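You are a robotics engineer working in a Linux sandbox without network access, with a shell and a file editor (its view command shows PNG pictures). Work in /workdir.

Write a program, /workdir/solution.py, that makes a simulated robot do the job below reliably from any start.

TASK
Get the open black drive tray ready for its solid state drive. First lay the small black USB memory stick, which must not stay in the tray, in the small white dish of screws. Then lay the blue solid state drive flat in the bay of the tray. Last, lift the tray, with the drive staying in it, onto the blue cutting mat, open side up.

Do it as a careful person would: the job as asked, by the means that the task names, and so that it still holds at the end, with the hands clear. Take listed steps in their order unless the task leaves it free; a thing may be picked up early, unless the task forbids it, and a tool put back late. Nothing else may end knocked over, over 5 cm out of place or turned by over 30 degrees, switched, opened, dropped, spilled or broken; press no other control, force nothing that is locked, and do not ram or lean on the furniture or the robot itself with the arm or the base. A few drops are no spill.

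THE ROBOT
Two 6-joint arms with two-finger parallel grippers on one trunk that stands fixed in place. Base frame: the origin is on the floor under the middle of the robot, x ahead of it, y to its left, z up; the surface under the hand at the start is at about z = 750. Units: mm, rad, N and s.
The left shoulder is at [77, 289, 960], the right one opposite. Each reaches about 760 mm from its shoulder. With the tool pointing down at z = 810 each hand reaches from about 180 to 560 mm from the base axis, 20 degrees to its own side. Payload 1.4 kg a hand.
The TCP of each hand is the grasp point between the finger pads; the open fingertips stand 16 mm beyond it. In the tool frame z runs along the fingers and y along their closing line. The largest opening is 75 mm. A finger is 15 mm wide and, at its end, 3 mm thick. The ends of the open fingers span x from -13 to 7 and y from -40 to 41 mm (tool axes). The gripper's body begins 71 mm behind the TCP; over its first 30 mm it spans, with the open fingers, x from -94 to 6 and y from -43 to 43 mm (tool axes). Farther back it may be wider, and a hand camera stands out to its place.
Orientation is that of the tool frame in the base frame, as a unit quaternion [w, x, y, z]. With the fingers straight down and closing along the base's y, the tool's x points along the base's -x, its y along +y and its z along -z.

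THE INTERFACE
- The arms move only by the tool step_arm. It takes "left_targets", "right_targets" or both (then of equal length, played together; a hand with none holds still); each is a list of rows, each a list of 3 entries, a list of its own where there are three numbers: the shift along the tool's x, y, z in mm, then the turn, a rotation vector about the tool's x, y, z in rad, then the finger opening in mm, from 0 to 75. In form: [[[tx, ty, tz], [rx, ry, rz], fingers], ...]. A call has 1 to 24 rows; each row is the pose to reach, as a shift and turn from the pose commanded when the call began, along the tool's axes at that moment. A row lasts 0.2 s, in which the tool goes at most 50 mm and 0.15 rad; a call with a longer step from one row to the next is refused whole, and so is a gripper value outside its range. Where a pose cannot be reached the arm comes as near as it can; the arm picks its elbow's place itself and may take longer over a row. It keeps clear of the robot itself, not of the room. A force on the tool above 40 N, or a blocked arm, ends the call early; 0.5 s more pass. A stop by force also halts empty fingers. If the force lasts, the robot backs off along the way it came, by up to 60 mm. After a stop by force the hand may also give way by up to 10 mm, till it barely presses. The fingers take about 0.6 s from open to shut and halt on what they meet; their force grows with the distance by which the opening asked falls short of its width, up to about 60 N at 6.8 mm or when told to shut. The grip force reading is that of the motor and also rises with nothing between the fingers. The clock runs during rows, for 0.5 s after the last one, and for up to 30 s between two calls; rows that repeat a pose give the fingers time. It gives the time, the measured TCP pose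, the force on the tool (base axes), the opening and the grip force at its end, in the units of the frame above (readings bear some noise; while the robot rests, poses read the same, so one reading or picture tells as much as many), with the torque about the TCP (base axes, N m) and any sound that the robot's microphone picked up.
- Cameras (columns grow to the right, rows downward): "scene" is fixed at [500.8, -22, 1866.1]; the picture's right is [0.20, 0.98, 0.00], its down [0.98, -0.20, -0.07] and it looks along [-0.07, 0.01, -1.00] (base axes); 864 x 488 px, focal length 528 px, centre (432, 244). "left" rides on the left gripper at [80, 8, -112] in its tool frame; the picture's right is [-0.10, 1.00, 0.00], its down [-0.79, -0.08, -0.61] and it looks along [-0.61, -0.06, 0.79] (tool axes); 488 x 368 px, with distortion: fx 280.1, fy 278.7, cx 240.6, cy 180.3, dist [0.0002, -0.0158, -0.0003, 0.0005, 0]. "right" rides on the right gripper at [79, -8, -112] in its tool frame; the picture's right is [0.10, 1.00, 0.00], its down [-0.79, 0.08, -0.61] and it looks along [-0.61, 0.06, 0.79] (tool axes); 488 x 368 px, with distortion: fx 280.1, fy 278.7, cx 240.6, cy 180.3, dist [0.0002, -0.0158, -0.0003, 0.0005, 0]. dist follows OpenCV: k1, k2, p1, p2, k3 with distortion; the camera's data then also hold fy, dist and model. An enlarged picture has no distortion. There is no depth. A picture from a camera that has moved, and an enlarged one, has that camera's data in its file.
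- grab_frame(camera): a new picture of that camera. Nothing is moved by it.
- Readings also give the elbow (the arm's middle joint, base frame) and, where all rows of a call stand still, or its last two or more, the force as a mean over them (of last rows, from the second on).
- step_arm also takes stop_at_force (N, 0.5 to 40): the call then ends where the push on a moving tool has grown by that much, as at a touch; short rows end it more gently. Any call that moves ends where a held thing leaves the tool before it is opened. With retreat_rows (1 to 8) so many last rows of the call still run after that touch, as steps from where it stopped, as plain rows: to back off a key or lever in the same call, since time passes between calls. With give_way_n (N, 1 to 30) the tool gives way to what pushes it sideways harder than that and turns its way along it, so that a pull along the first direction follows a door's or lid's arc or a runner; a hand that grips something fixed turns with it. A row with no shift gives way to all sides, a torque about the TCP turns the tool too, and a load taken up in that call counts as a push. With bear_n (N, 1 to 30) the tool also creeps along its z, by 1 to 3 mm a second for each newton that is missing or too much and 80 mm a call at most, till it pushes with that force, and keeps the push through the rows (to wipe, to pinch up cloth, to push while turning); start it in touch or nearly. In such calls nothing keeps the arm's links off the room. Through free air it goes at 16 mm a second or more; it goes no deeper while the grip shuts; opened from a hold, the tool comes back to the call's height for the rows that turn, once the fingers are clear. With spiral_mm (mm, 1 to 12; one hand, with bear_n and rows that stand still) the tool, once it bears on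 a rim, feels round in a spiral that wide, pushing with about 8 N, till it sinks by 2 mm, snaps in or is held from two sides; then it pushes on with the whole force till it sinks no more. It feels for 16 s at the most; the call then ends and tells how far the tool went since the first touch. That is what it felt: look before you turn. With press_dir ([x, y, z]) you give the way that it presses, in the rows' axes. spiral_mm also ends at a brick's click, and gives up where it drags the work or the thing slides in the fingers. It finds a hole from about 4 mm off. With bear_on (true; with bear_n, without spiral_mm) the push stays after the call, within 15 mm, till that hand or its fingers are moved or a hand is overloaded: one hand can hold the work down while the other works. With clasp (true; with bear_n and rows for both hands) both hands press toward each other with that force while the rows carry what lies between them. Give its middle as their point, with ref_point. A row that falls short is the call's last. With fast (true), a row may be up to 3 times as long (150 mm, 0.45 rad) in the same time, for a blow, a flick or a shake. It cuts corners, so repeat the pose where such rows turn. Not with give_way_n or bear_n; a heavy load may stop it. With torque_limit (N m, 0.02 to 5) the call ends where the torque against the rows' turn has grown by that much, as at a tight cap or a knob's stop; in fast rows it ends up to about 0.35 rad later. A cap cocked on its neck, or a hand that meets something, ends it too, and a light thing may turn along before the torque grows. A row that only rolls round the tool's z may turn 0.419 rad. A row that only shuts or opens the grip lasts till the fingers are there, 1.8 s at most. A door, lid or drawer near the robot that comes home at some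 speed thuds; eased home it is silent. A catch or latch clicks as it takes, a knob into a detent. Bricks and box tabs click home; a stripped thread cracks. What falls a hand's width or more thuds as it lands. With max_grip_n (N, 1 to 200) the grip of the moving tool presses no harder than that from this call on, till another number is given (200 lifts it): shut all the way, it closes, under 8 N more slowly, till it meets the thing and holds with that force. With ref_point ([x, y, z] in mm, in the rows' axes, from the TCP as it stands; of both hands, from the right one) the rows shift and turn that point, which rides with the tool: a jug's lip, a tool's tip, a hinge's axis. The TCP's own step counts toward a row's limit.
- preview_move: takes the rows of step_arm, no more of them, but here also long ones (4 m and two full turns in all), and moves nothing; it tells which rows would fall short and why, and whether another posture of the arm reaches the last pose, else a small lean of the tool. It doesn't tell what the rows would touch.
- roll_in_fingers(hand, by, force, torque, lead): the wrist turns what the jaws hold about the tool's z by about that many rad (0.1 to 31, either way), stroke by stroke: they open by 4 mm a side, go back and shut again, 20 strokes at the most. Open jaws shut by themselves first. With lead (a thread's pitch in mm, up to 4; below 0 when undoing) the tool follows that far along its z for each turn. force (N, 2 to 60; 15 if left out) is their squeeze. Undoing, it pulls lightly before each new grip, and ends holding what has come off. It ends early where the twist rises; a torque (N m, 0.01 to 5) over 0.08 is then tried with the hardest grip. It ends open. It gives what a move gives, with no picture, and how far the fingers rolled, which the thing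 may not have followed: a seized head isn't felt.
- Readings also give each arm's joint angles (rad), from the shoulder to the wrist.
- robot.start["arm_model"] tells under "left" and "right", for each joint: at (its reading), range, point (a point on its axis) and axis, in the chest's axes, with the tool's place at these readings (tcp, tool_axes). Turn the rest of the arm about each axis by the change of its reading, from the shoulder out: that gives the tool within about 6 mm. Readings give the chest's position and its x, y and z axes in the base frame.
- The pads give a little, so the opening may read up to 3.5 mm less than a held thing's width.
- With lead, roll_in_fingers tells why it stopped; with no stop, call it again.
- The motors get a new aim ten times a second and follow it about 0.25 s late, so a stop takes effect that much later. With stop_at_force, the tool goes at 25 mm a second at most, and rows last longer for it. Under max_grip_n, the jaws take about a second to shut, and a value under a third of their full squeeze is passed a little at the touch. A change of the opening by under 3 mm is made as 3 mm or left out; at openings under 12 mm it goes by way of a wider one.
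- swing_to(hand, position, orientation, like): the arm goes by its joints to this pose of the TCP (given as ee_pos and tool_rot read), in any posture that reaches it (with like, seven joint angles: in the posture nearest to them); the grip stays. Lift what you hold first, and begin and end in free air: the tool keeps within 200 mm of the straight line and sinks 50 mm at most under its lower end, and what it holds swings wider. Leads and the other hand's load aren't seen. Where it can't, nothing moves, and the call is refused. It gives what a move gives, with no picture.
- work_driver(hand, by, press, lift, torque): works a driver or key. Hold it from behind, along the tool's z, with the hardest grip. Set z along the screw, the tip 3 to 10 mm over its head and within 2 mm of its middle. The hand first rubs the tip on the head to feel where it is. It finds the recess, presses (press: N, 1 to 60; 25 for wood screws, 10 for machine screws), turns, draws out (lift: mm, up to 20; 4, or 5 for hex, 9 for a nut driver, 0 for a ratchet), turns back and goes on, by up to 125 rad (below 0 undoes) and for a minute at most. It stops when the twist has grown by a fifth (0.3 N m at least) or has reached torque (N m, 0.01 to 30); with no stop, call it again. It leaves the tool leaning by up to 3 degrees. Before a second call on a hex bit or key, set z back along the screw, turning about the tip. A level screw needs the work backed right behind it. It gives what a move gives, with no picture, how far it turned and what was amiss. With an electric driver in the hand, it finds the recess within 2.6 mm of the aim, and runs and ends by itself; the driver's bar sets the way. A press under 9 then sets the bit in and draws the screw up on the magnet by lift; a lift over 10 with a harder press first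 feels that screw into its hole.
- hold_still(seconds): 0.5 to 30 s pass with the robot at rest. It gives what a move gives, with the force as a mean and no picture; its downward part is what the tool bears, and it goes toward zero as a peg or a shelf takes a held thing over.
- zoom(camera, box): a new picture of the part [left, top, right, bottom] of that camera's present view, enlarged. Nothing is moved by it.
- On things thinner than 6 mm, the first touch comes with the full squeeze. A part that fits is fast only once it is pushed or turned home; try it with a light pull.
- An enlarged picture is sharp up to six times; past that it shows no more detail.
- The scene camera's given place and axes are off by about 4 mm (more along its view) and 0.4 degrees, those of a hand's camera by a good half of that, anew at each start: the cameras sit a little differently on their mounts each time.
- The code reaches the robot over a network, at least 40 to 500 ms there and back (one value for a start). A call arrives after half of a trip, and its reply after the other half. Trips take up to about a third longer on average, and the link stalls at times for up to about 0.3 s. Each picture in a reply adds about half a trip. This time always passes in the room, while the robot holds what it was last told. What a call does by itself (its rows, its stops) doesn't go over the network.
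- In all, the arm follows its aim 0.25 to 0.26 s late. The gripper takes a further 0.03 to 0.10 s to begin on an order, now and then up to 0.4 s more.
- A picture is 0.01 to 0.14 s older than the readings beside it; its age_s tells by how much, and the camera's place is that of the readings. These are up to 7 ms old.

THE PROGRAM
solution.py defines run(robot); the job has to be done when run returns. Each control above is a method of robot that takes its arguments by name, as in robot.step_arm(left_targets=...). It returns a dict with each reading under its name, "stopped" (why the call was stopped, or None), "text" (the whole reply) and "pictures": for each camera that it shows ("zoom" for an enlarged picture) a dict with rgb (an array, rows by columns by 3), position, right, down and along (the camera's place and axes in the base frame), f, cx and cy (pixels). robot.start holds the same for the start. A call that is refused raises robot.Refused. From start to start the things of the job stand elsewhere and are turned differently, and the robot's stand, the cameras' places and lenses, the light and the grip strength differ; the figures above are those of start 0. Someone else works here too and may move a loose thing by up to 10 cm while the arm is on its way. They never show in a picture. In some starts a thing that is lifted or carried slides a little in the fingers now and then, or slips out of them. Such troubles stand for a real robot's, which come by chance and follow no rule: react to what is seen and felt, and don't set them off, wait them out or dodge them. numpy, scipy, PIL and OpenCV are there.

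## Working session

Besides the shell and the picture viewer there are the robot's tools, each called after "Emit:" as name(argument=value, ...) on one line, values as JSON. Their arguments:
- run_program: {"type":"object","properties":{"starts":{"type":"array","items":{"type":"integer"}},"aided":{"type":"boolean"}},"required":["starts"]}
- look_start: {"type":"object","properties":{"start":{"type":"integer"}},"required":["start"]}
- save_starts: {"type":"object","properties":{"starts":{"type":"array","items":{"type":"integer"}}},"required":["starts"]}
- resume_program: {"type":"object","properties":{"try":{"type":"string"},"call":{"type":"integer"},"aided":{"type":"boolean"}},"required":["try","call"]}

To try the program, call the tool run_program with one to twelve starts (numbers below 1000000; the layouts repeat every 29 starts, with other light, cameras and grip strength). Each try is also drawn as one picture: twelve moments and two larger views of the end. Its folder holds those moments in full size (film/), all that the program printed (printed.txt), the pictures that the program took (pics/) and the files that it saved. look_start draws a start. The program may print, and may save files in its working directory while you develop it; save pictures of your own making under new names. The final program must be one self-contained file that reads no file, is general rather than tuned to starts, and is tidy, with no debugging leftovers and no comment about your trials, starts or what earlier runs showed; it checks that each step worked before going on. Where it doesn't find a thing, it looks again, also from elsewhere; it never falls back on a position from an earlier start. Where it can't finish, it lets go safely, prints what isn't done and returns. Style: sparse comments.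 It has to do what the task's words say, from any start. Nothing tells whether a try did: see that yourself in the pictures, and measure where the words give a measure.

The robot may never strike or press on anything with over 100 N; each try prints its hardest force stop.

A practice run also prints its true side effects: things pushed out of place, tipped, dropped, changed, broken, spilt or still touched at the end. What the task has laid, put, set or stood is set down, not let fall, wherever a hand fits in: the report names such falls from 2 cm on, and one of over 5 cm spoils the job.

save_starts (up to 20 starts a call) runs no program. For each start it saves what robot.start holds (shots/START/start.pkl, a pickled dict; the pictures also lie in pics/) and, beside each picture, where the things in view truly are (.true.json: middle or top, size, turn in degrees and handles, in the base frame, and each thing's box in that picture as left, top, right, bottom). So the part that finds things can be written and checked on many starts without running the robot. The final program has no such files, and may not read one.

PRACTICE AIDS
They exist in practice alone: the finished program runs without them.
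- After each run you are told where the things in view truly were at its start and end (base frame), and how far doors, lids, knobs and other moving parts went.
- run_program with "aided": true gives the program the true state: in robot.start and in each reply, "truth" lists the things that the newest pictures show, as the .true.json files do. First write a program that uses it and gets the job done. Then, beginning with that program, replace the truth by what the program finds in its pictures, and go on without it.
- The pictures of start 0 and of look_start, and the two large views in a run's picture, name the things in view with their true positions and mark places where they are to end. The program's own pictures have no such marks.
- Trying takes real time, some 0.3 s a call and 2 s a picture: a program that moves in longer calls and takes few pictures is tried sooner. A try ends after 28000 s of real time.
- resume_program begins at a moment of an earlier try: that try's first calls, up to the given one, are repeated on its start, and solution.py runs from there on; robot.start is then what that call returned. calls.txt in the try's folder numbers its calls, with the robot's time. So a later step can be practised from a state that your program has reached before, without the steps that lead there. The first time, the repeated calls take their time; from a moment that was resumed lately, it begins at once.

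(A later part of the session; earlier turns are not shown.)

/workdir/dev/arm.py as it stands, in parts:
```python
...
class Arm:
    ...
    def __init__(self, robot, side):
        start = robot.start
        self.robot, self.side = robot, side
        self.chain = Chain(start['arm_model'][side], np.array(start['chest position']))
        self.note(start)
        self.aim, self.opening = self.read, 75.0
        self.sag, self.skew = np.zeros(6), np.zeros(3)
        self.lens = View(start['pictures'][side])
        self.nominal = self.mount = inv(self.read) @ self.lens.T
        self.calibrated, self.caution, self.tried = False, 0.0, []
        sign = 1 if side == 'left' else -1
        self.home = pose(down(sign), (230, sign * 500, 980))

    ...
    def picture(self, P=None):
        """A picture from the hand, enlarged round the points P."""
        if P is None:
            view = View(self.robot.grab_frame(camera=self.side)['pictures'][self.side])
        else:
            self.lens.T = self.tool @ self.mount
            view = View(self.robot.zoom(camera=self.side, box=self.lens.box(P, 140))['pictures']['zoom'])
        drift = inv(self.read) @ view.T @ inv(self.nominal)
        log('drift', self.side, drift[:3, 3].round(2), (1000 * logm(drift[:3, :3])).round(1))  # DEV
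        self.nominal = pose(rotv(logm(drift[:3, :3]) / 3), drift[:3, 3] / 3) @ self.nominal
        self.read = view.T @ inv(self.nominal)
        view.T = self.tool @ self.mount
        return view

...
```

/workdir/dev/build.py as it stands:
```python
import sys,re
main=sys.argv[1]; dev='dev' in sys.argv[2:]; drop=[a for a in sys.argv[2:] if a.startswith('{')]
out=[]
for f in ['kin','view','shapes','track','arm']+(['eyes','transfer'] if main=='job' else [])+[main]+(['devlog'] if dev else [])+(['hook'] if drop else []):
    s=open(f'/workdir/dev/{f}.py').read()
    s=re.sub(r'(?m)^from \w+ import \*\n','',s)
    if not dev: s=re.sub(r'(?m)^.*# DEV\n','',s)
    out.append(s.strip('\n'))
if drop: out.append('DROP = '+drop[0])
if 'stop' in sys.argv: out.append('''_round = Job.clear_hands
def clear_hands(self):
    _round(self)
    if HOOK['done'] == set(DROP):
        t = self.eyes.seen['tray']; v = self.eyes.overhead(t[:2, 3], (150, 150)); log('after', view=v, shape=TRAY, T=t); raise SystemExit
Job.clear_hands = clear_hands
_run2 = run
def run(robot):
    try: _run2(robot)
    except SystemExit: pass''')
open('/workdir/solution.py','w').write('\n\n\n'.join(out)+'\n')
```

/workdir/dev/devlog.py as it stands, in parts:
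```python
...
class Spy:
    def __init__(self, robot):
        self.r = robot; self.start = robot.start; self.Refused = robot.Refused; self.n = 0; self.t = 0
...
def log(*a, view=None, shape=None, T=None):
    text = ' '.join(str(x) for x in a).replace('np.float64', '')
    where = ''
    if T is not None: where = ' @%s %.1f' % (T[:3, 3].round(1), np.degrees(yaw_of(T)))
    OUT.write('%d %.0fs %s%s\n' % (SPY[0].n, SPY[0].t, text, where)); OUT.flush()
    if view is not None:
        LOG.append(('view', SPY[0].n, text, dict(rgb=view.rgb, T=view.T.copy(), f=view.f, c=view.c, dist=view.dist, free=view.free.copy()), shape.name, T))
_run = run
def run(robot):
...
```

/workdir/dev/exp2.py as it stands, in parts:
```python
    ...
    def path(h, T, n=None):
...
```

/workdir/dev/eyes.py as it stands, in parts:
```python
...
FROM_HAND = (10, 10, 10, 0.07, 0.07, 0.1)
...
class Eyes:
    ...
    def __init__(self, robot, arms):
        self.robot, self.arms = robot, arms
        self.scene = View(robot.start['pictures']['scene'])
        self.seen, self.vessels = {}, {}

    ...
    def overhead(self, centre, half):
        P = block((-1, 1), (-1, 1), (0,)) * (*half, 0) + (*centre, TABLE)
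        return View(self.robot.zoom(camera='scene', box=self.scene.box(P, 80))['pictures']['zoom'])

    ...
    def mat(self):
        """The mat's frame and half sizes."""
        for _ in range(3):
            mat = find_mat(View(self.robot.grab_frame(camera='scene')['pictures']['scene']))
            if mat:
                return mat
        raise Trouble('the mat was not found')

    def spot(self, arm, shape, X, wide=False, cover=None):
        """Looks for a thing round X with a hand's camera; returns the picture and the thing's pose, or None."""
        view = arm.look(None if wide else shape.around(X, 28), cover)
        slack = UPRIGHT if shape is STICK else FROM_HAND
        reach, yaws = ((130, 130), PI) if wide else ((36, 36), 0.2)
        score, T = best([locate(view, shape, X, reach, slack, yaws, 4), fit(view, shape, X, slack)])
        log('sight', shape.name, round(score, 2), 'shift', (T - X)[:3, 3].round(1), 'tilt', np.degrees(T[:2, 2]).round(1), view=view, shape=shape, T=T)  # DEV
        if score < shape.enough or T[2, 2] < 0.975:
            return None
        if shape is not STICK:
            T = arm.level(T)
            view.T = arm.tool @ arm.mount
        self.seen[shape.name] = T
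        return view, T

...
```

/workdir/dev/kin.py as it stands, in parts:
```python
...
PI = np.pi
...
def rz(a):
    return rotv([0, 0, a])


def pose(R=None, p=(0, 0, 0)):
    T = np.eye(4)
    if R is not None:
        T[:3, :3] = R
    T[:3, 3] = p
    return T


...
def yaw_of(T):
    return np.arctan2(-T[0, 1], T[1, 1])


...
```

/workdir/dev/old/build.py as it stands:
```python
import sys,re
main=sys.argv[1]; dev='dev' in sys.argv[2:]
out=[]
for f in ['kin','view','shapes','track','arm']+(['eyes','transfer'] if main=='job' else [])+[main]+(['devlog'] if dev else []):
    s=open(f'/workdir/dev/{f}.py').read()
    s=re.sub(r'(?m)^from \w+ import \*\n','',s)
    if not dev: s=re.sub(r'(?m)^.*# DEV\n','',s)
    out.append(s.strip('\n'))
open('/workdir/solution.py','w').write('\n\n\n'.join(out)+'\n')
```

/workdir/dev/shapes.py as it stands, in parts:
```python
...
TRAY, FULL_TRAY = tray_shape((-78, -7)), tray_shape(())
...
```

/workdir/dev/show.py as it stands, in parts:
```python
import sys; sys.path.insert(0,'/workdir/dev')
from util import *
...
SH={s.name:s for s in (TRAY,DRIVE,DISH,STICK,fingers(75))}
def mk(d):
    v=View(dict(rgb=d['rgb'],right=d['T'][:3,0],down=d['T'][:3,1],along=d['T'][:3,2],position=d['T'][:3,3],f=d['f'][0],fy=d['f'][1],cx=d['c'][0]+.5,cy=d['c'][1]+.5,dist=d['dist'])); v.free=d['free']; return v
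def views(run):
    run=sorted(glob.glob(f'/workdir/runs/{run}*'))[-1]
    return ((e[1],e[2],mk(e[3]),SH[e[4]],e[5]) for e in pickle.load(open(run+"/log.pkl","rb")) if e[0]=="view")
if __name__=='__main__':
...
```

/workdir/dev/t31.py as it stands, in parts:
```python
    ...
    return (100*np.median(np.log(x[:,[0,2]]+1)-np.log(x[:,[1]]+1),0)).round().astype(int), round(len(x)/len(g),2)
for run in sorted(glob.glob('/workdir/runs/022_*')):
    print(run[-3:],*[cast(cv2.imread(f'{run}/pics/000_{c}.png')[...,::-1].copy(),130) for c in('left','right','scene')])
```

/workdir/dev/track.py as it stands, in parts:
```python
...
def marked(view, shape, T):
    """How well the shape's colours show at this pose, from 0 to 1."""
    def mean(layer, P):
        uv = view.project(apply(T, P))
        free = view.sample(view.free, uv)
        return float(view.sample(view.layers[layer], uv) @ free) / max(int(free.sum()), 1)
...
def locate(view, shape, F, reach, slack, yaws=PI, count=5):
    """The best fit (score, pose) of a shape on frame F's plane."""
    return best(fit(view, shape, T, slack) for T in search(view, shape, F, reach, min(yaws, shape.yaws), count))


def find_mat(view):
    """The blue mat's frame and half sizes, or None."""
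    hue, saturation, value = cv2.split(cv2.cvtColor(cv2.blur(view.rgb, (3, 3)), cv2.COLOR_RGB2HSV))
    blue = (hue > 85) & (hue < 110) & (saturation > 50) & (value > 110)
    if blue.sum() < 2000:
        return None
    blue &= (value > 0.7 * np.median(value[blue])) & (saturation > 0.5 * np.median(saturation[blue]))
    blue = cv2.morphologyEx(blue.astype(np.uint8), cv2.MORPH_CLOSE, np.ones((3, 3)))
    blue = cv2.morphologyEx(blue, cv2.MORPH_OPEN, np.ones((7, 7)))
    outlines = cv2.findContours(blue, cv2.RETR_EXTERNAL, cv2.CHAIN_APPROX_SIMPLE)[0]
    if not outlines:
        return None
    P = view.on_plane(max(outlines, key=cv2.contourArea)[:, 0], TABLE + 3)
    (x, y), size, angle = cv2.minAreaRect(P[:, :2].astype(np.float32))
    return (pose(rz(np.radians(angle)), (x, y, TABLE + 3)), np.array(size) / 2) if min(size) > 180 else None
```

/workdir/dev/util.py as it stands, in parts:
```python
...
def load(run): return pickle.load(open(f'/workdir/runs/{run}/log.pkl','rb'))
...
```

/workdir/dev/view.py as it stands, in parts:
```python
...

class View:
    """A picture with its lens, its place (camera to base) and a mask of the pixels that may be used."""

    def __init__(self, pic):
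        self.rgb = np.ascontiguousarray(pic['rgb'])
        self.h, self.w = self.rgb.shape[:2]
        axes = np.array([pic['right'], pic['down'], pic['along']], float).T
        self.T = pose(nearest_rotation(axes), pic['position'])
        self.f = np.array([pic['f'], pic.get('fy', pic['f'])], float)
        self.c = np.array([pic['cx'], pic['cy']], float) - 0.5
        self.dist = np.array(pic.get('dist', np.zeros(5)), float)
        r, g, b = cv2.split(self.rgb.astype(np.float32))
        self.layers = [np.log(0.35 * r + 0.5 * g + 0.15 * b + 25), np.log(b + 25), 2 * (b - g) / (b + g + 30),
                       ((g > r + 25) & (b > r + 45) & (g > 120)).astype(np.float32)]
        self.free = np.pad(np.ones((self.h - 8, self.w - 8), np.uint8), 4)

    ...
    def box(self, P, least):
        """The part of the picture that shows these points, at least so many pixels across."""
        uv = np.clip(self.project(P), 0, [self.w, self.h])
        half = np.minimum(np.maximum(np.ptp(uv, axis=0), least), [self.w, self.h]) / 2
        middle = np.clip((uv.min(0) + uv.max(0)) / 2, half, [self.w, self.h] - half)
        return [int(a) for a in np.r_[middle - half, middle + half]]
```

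```bash
cd /workdir/dev; python3 - <<'E'
s=open('view.py').read()
s=s.replace('''class View:
''','''def white_balance(pic):
    """Gains, none below 1, that turn a camera's dark greys neutral."""
    rgb = cv2.blur(np.ascontiguousarray(pic['rgb']), (5, 5)).reshape(-1, 3) + 1.0
    low, high = np.percentile(rgb.sum(1), (15, 55))
    dark = rgb[(rgb.sum(1) >= low) & (rgb.sum(1) <= high)]
    gains = np.median(dark[:, 1:2] / dark, axis=0)
    return gains / gains.min()


class View:
''')
s=s.replace('''    def __init__(self, pic):
        self.rgb = np.ascontiguousarray(pic['rgb'])
        self.h, self.w = self.rgb.shape[:2]
''','''    def __init__(self, pic, gains):
        rgb = np.ascontiguousarray(pic['rgb'], np.float32)
        self.rgb, self.gains = rgb.astype(np.uint8), gains  # DEV
        self.h, self.w = rgb.shape[:2]
''')
s=s.replace('''        r, g, b = cv2.split(self.rgb.astype(np.float32))
        self.layers = [np.log(0.35 * r + 0.5 * g + 0.15 * b + 25), np.log(b + 25), 2 * (b - g) / (b + g + 30),
                       ((g > r + 25) & (b > r + 45) & (g > 120)).astype(np.float32)]
''','''        self.colour = np.minimum(rgb * gains, 255).astype(np.uint8)
        r, g, b = cv2.split(self.colour.astype(np.float32))
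        self.layers = [np.log(rgb @ np.float32((0.35, 0.5, 0.15)) + 25), np.log(rgb[..., 2] + 25),
                       2 * (b - g) / (b + g + 30), np.float32((g > r + 22) & (b > r + 40) & (g > 120))]
''')
open('view.py','w').write(s)
s=open('track.py').read()
s=s.replace("cv2.blur(view.rgb, (3, 3))","cv2.blur(view.colour, (3, 3))")
open('track.py','w').write(s)
s=open('arm.py').read()
s=s.replace("        self.lens = View(start['pictures'][side])\n","        self.gains = white_balance(start['pictures'][side])\n        self.lens = View(start['pictures'][side], self.gains)\n")
s=s.replace('''            view = View(self.robot.grab_frame(camera=self.side)['pictures'][self.side])
''','''            pic = self.robot.grab_frame(camera=self.side)['pictures'][self.side]
''').replace('''            view = View(self.robot.zoom(camera=self.side, box=self.lens.box(P, 140))['pictures']['zoom'])
''','''            pic = self.robot.zoom(camera=self.side, box=self.lens.box(P, 140))['pictures']['zoom']
        view = View(pic, self.gains)
''')
open('arm.py','w').write(s)
s=open('eyes.py').read()
s=s.replace("        self.scene = View(robot.start['pictures']['scene'])\n","        self.gains = white_balance(robot.start['pictures']['scene'])\n        self.scene = View(robot.start['pictures']['scene'], self.gains)\n")
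s=s.replace("box=self.scene.box(P, 80))['pictures']['zoom'])","box=self.scene.box(P, 80))['pictures']['zoom'], self.gains)")
s=s.replace("['pictures']['scene']))\n            if mat","['pictures']['scene'], self.gains))\n            if mat")
s=s.replace("((130, 130), PI) if wide","((130, 130), 1.0) if wide")
open('eyes.py','w').write(s)
s=open('devlog.py').read()
s=s.replace("dict(rgb=view.rgb,","dict(rgb=view.rgb, gains=view.gains,")
open('devlog.py','w').write(s)
s=open('show.py').read()
s=s.replace("dist=d['dist']))","dist=d['dist']),d.get('gains',gains))").replace("def mk(d):","def mk(d,gains=1):")
open('show.py','w').write(s)
E
grep -n "View(" *.py | grep -v "^t[0-9]\|^exp\|^fing\|^collect"; cat > t32.py <<'E'
# marks of logged fits with and without the balance
import sys; sys.path.insert(0,'/workdir/dev')
from show import *
import re
from multiprocessing import Pool
def one(run):
    L=pickle.load(open(run+'/log.pkl','rb')); calls={e[1]:e for e in L if e[0]=='call'}
    G={c:white_balance(dict(rgb=cv2.imread(f'{run}/pics/000_{c}.png')[...,::-1].copy())) for c in('left','right','scene')}
    out=[]; 
    for e in L:
        if e[0]=='view' and e[4]!='fingers':
            cam=calls[e[1]][3].get('camera') or 'scene'
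            if e[2].startswith('beside'): cam='scene'
            a,b=marked(mk(e[3]),SH[e[4]],e[5]),marked(mk(e[3],G[cam]),SH[e[4]],e[5])
            if abs(a-b)>0.12: out.append(f'   {e[1]} {e[2][:34]} {a:.2f}->{b:.2f}')
    s=[f for f in sorted(glob.glob(run+'/pics/*_scene.png'))][-1]; j=json.load(open(s[:-3]+'json')); j['rgb']=cv2.imread(s)[...,::-1].copy()
    try: m=[find_mat(View(j,g)) for g in (1,G['scene'])]; m=[(x[0][:2,3].round(),x[1].round()) for x in m]
    except Exception as x: m=repr(x)
    return run[-12:]+' '+' '.join(str(g.round(2)) for g in G.values())+' '+str(m).replace('array','')+'\n'+'\n'.join(out)
with Pool(2) as p:
    for t in p.map(one,sorted(glob.glob('/workdir/runs/022_*'))): print(t.strip())
E
python3 t32.py
```

```text
arm.py:28:        self.lens = View(start['pictures'][side], self.gains)
arm.py:174:        view = View(pic, self.gains)
eyes.py:52:        self.scene = View(robot.start['pictures']['scene'], self.gains)
eyes.py:65:        return View(self.robot.zoom(camera='scene', box=self.scene.box(P, 80))['pictures']['zoom'], self.gains)
eyes.py:143:            mat = find_mat(View(self.robot.grab_frame(camera='scene')['pictures']['scene'], self.gains))
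show.py:6:    v=View(dict(rgb=d['rgb'],right=d['T'][:3,0],down=d['T'][:3,1],along=d['T'][:3,2],position=d['T'][:3,3],f=d['f'][0],fy=d['f'][1],cx=d['c'][0]+.5,cy=d['c'][1]+.5,dist=d['dist']),d.get('gains',gains)); v.free=d['free']; return v
022_start145 [1.04 1.01 1.  ] [1.04 1.01 1.  ] [1.07 1.02 1.  ] [(([658., -51.]), ([224., 150.])), (([658., -51.]), ([224., 150.]))]
022_start146 [1.   1.   1.08] [1.04 1.   1.04] [1.04 1.   1.07] [(([646.,   8.]), ([150., 224.])), (([646.,   8.]), ([150., 224.]))]
022_start147 [1.13 1.04 1.  ] [1.19 1.07 1.  ] [1.1  1.04 1.  ] [(([ 700., -104.]), ([150., 225.])), (([ 700., -104.]), ([150., 225.]))]
022_start148 [1.13 1.04 1.  ] [1.16 1.06 1.  ] [1.22 1.07 1.  ] [(([647.,   2.]), ([150., 224.])), (([647.,   2.]), ([150., 224.]))]
   126 beside stick tray 0.42 [-50.7  62. 0.62->0.90
   127 resting stick 0.4 [-38.8  66.2  -0 0.67->0.98
   146 beside stick tray 0.44 [14.3 62.9  0.64->0.94
022_start149 [1.08 1.01 1.  ] [1.04 1.   1.02] [1.08 1.02 1.  ] [(([ 648., -100.]), ([149., 224.])), (([ 648., -100.]), ([149., 224.]))]
022_start150 [1.02 1.   1.02] [1.   1.01 1.05] [1.   1.04 1.08] [(([652., -51.]), ([151., 226.])), (([652., -51.]), ([151., 226.]))]
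022_start151 [1.15 1.04 1.  ] [1.2  1.06 1.  ] [1.15 1.04 1.  ] [(([645., -46.]), ([224., 150.])), (([645., -46.]), ([224., 150.]))]
022_start153 [1.65 1.17 1.  ] [1.19 1.05 1.  ] [1.14 1.04 1.  ] [(([708., -46.]), ([150., 225.])), (([708., -46.]), ([150., 225.]))]
   56 sight tray 0.36 shift [  8.8 -14.3 0.67->1.00
022_start154 [1.19 1.09 1.  ] [1.16 1.07 1.  ] [1.1  1.06 1.  ] [(([655., -53.]), ([150., 224.])), (([655., -53.]), ([150., 224.]))]
022_start155 [1.22 1.07 1.  ] [1.27 1.09 1.  ] [1.17 1.06 1.  ] [(([600., -53.]), ([149., 223.])), (([600., -53.]), ([149., 223.]))]
022_start156 [1.07 1.01 1.  ] [1.04 1.   1.  ] [1.04 1.   1.  ] [(([703.,   3.]), ([225., 150.])), (([703.,   3.]), ([225., 150.]))]
022_start157 [1.02 1.   1.01] [1.02 1.   1.03] [1.   1.05 1.11] [(([650.,  -8.]), ([224., 150.])), (([650.,  -8.]), ([225., 150.]))]
   117 beside stick tray 0.59 [-20.5 -58. 0.64->0.44
```

Emit:
save_starts(starts=[1000,1001,1002,1003,1004,1005,1006,1007,1008,1009,1010,1011,1012,1013,1014,1015,1016,1017,1018,1019])

```text
shots/1000: start.pkl, pics/000_scene.true.json, pics/000_right.true.json, pics/000_left.true.json
shots/1001: start.pkl, pics/000_scene.true.json, pics/000_right.true.json, pics/000_left.true.json
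shots/1002: start.pkl, pics/000_scene.true.json, pics/000_right.true.json, pics/000_left.true.json
shots/1003: start.pkl, pics/000_scene.true.json, pics/000_right.true.json, pics/000_left.true.json
shots/1004: start.pkl, pics/000_scene.true.json, pics/000_right.true.json, pics/000_left.true.json
shots/1005: start.pkl, pics/000_scene.true.json, pics/000_right.true.json, pics/000_left.true.json
shots/1006: start.pkl, pics/000_scene.true.json, pics/000_right.true.json, pics/000_left.true.json
shots/1007: start.pkl, pics/000_scene.true.json, pics/000_right.true.json, pics/000_left.true.json
shots/1008: start.pkl, pics/000_scene.true.json, pics/000_right.true.json, pics/000_left.true.json
shots/1009: start.pkl, pics/000_scene.true.json, pics/000_right.true.json, pics/000_left.true.json
shots/1010: start.pkl, pics/000_scene.true.json, pics/000_right.true.json, pics/000_left.true.json
shots/1011: start.pkl, pics/000_scene.true.json, pics/000_right.true.json, pics/000_left.true.json
shots/1012: start.pkl, pics/000_scene.true.json, pics/000_right.true.json, pics/000_left.true.json
shots/1013: start.pkl, pics/000_scene.true.json, pics/000_right.true.json, pics/000_left.true.json
shots/1014: start.pkl, pics/000_scene.true.json, pics/000_right.true.json, pics/000_left.true.json
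shots/1015: start.pkl, pics/000_scene.true.json, pics/000_right.true.json, pics/000_left.true.json
shots/1016: start.pkl, pics/000_scene.true.json, pics/000_right.true.json, pics/000_left.true.json
shots/1017: start.pkl, pics/000_scene.true.json, pics/000_right.true.json, pics/000_left.true.json
shots/1018: start.pkl, pics/000_scene.true.json, pics/000_right.true.json, pics/000_left.true.json
shots/1019: start.pkl, pics/000_scene.true.json, pics/000_right.true.json, pics/000_left.true.json
```

Emit:
save_starts(starts=[1020,1021,1022,1023,1024,1025,1026,1027,1028,1029,1030,1031,1032,1033,1034,1035,1036,1037,1038,1039])

```text
shots/1020: start.pkl, pics/000_scene.true.json, pics/000_right.true.json, pics/000_left.true.json
shots/1021: start.pkl, pics/000_scene.true.json, pics/000_right.true.json, pics/000_left.true.json
shots/1022: start.pkl, pics/000_scene.true.json, pics/000_right.true.json, pics/000_left.true.json
shots/1023: start.pkl, pics/000_scene.true.json, pics/000_right.true.json, pics/000_left.true.json
shots/1024: start.pkl, pics/000_scene.true.json, pics/000_right.true.json, pics/000_left.true.json
shots/1025: start.pkl, pics/000_scene.true.json, pics/000_right.true.json, pics/000_left.true.json
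shots/1026: start.pkl, pics/000_scene.true.json, pics/000_right.true.json, pics/000_left.true.json
shots/1027: start.pkl, pics/000_scene.true.json, pics/000_right.true.json, pics/000_left.true.json
shots/1028: start.pkl, pics/000_scene.true.json, pics/000_right.true.json, pics/000_left.true.json
shots/1029: start.pkl, pics/000_scene.true.json, pics/000_right.true.json, pics/000_left.true.json
shots/1030: start.pkl, pics/000_scene.true.json, pics/000_right.true.json, pics/000_left.true.json
shots/1031: start.pkl, pics/000_scene.true.json, pics/000_right.true.json, pics/000_left.true.json
shots/1032: start.pkl, pics/000_scene.true.json, pics/000_right.true.json, pics/000_left.true.json
shots/1033: start.pkl, pics/000_scene.true.json, pics/000_right.true.json, pics/000_left.true.json
shots/1034: start.pkl, pics/000_scene.true.json, pics/000_right.true.json, pics/000_left.true.json
shots/1035: start.pkl, pics/000_scene.true.json, pics/000_right.true.json, pics/000_left.true.json
shots/1036: start.pkl, pics/000_scene.true.json, pics/000_right.true.json, pics/000_left.true.json
shots/1037: start.pkl, pics/000_scene.true.json, pics/000_right.true.json, pics/000_left.true.json
shots/1038: start.pkl, pics/000_scene.true.json, pics/000_right.true.json, pics/000_left.true.json
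shots/1039: start.pkl, pics/000_scene.true.json, pics/000_right.true.json, pics/000_left.true.json
```

Emit:
save_starts(starts=[1040,1041,1042,1043,1044,1045,1046,1047,1048,1049,1050,1051,1052,1053,1054,1055,1056,1057,1058,1059])

```text
shots/1040: start.pkl, pics/000_scene.true.json, pics/000_right.true.json, pics/000_left.true.json
shots/1041: start.pkl, pics/000_scene.true.json, pics/000_right.true.json, pics/000_left.true.json
shots/1042: start.pkl, pics/000_scene.true.json, pics/000_right.true.json, pics/000_left.true.json
shots/1043: start.pkl, pics/000_scene.true.json, pics/000_right.true.json, pics/000_left.true.json
shots/1044: start.pkl, pics/000_scene.true.json, pics/000_right.true.json, pics/000_left.true.json
shots/1045: start.pkl, pics/000_scene.true.json, pics/000_right.true.json, pics/000_left.true.json
shots/1046: start.pkl, pics/000_scene.true.json, pics/000_right.true.json, pics/000_left.true.json
shots/1047: start.pkl, pics/000_scene.true.json, pics/000_right.true.json, pics/000_left.true.json
shots/1048: start.pkl, pics/000_scene.true.json, pics/000_right.true.json, pics/000_left.true.json
shots/1049: start.pkl, pics/000_scene.true.json, pics/000_right.true.json, pics/000_left.true.json
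shots/1050: start.pkl, pics/000_scene.true.json, pics/000_right.true.json, pics/000_left.true.json
shots/1051: start.pkl, pics/000_scene.true.json, pics/000_right.true.json, pics/000_left.true.json
shots/1052: start.pkl, pics/000_scene.true.json, pics/000_right.true.json, pics/000_left.true.json
shots/1053: start.pkl, pics/000_scene.true.json, pics/000_right.true.json, pics/000_left.true.json
shots/1054: start.pkl, pics/000_scene.true.json, pics/000_right.true.json, pics/000_left.true.json
shots/1055: start.pkl, pics/000_scene.true.json, pics/000_right.true.json, pics/000_left.true.json
shots/1056: start.pkl, pics/000_scene.true.json, pics/000_right.true.json, pics/000_left.true.json
shots/1057: start.pkl, pics/000_scene.true.json, pics/000_right.true.json, pics/000_left.true.json
shots/1058: start.pkl, pics/000_scene.true.json, pics/000_right.true.json, pics/000_left.true.json
shots/1059: start.pkl, pics/000_scene.true.json, pics/000_right.true.json, pics/000_left.true.json
```

```bash
cd /workdir/dev; cat > t33.py <<'E'
import sys; sys.path.insert(0,'/workdir/dev')
from show import *
from eyes import *
L=pickle.load(open('/workdir/runs/022_start153/log.pkl','rb'))
g=white_balance(dict(rgb=cv2.imread('/workdir/runs/022_start153/pics/000_left.png')[...,::-1].copy()))
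X=pose(rz(0),(417.7,47.5,750))
for e in L:
    if e[0]=='view' and e[1] in (56,57,61):
        for gg in (1,g):
            s,T=locate(mk(e[3],gg),TRAY,X,(36,36),FROM_HAND,0.2,4); print(e[1],round(s,2),T[:3,3].round(),round(np.degrees(yaw_of(T))))
E
python3 t33.py
```

```text
56 0.36 [427.  33. 752.] 2
56 0.9 [412.  33. 751.] 2
57 0.35 [396.  34. 751.] 2
57 0.88 [412.  33. 751.] 2
61 0.44 [417.  35. 751.] 2
61 0.9 [406.  35. 751.] 2
```

```bash
cd /workdir/dev; cat > t34.py <<'E'
import sys; sys.path.insert(0,'/workdir/dev')
from show import *
import os
rows=[]
for i in sorted(map(int,[d for d in os.listdir('/workdir/shots') if d.isdigit()])):
    for c in ('scene','left','right'):
        im=cv2.imread(f'/workdir/shots/{i}/pics/000_{c}.png')[...,::-1].copy(); g=white_balance(dict(rgb=im)); y=im.astype(np.float32).mean(2)
        noise=np.median(np.abs(y-cv2.GaussianBlur(y,(0,0),1.5)))
        e=lambda s:np.hypot(*np.gradient(cv2.GaussianBlur(y,(0,0),s)))
        sharp=np.percentile(e(0.5),99.5)/np.percentile(e(2.5),99.5)
        rows.append((i,c,np.log(g[0]/g[2]),np.log(g[1]**2/g[0]/g[2])/2,np.percentile(y,30),(y>245).mean(),noise,sharp))
names=['blue','magenta','level','glare','noise','sharp']
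for k,n in enumerate(names):
    for cams in (('scene',),('left','right')):
        r=sorted([x for x in rows if x[1] in cams],key=lambda x:x[2+k]); f=lambda x:f'{x[0]}{x[1][0]} {x[2+k]:.2f}'
        print(n,cams[0][0],'low',*map(f,r[:3]),'| med %.2f | high'%r[len(r)//2][2+k],*map(f,r[-3:]))
E
python3 t34.py
```

```text
blue s low 1021s -0.51 1048s -0.17 1059s -0.15 | med 0.04 | high 1032s 0.22 1024s 0.23 1016s 0.27
blue l low 1059l -0.14 1059r -0.13 1057r -0.12 | med 0.07 | high 1016l 0.31 13l 0.33 1056l 0.34
magenta s low 1015s -0.05 1046s -0.05 1058s -0.05 | med -0.02 | high 1016s 0.02 1021s 0.02 25s 0.03
magenta l low 1048l -0.08 1059l -0.07 1025l -0.07 | med -0.02 | high 1016r 0.02 29l 0.02 19l 0.02
level s low 1033s 39.67 1040s 39.67 3s 42.00 | med 66.33 | high 1057s 91.00 1032s 99.33 1029s 108.33
level l low 3l 35.00 1048l 41.67 1059l 42.00 | med 70.33 | high 2r 100.33 15r 101.33 31r 102.67
glare s low 7s 0.00 16s 0.00 1003s 0.00 | med 0.01 | high 1049s 0.05 1025s 0.05 1001s 0.06
glare l low 1l 0.00 6l 0.00 19l 0.00 | med 0.01 | high 1018l 0.07 18l 0.07 1021l 0.08
noise s low 1028s 0.88 1041s 0.92 1039s 0.97 | med 1.67 | high 31s 2.43 1009s 2.46 17s 2.51
noise l low 13r 0.75 28r 0.78 1l 0.84 | med 1.33 | high 9l 2.09 1024l 2.10 18l 2.16
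sharp s low 1028s 2.53 1030s 2.60 4s 2.63 | med 3.14 | high 1021s 3.81 31s 3.85 1023s 3.95
sharp l low 8l 1.89 0r 1.95 28r 1.96 | med 2.50 | high 1019l 3.09 17l 3.13 1031l 3.17
```

```bash
cd /workdir/dev; python3 - <<'E'
import cv2,numpy as np
from view import white_balance
ims=[]
for i,c in ((1021,'scene'),(1016,'scene'),(1029,'scene'),(1033,'scene')):
    im=cv2.imread(f'/workdir/shots/{i}/pics/000_{c}.png'); g=white_balance(dict(rgb=im[...,::-1].copy()))[::-1]
    ims.append(np.vstack([cv2.resize(x,(360,204),interpolation=cv2.INTER_AREA) for x in (im,np.minimum(im*g,255).astype(np.uint8))]))
cv2.imwrite('a.png',np.hstack(ims))
E
python3 build.py job dev
```

```text
(no output)
```

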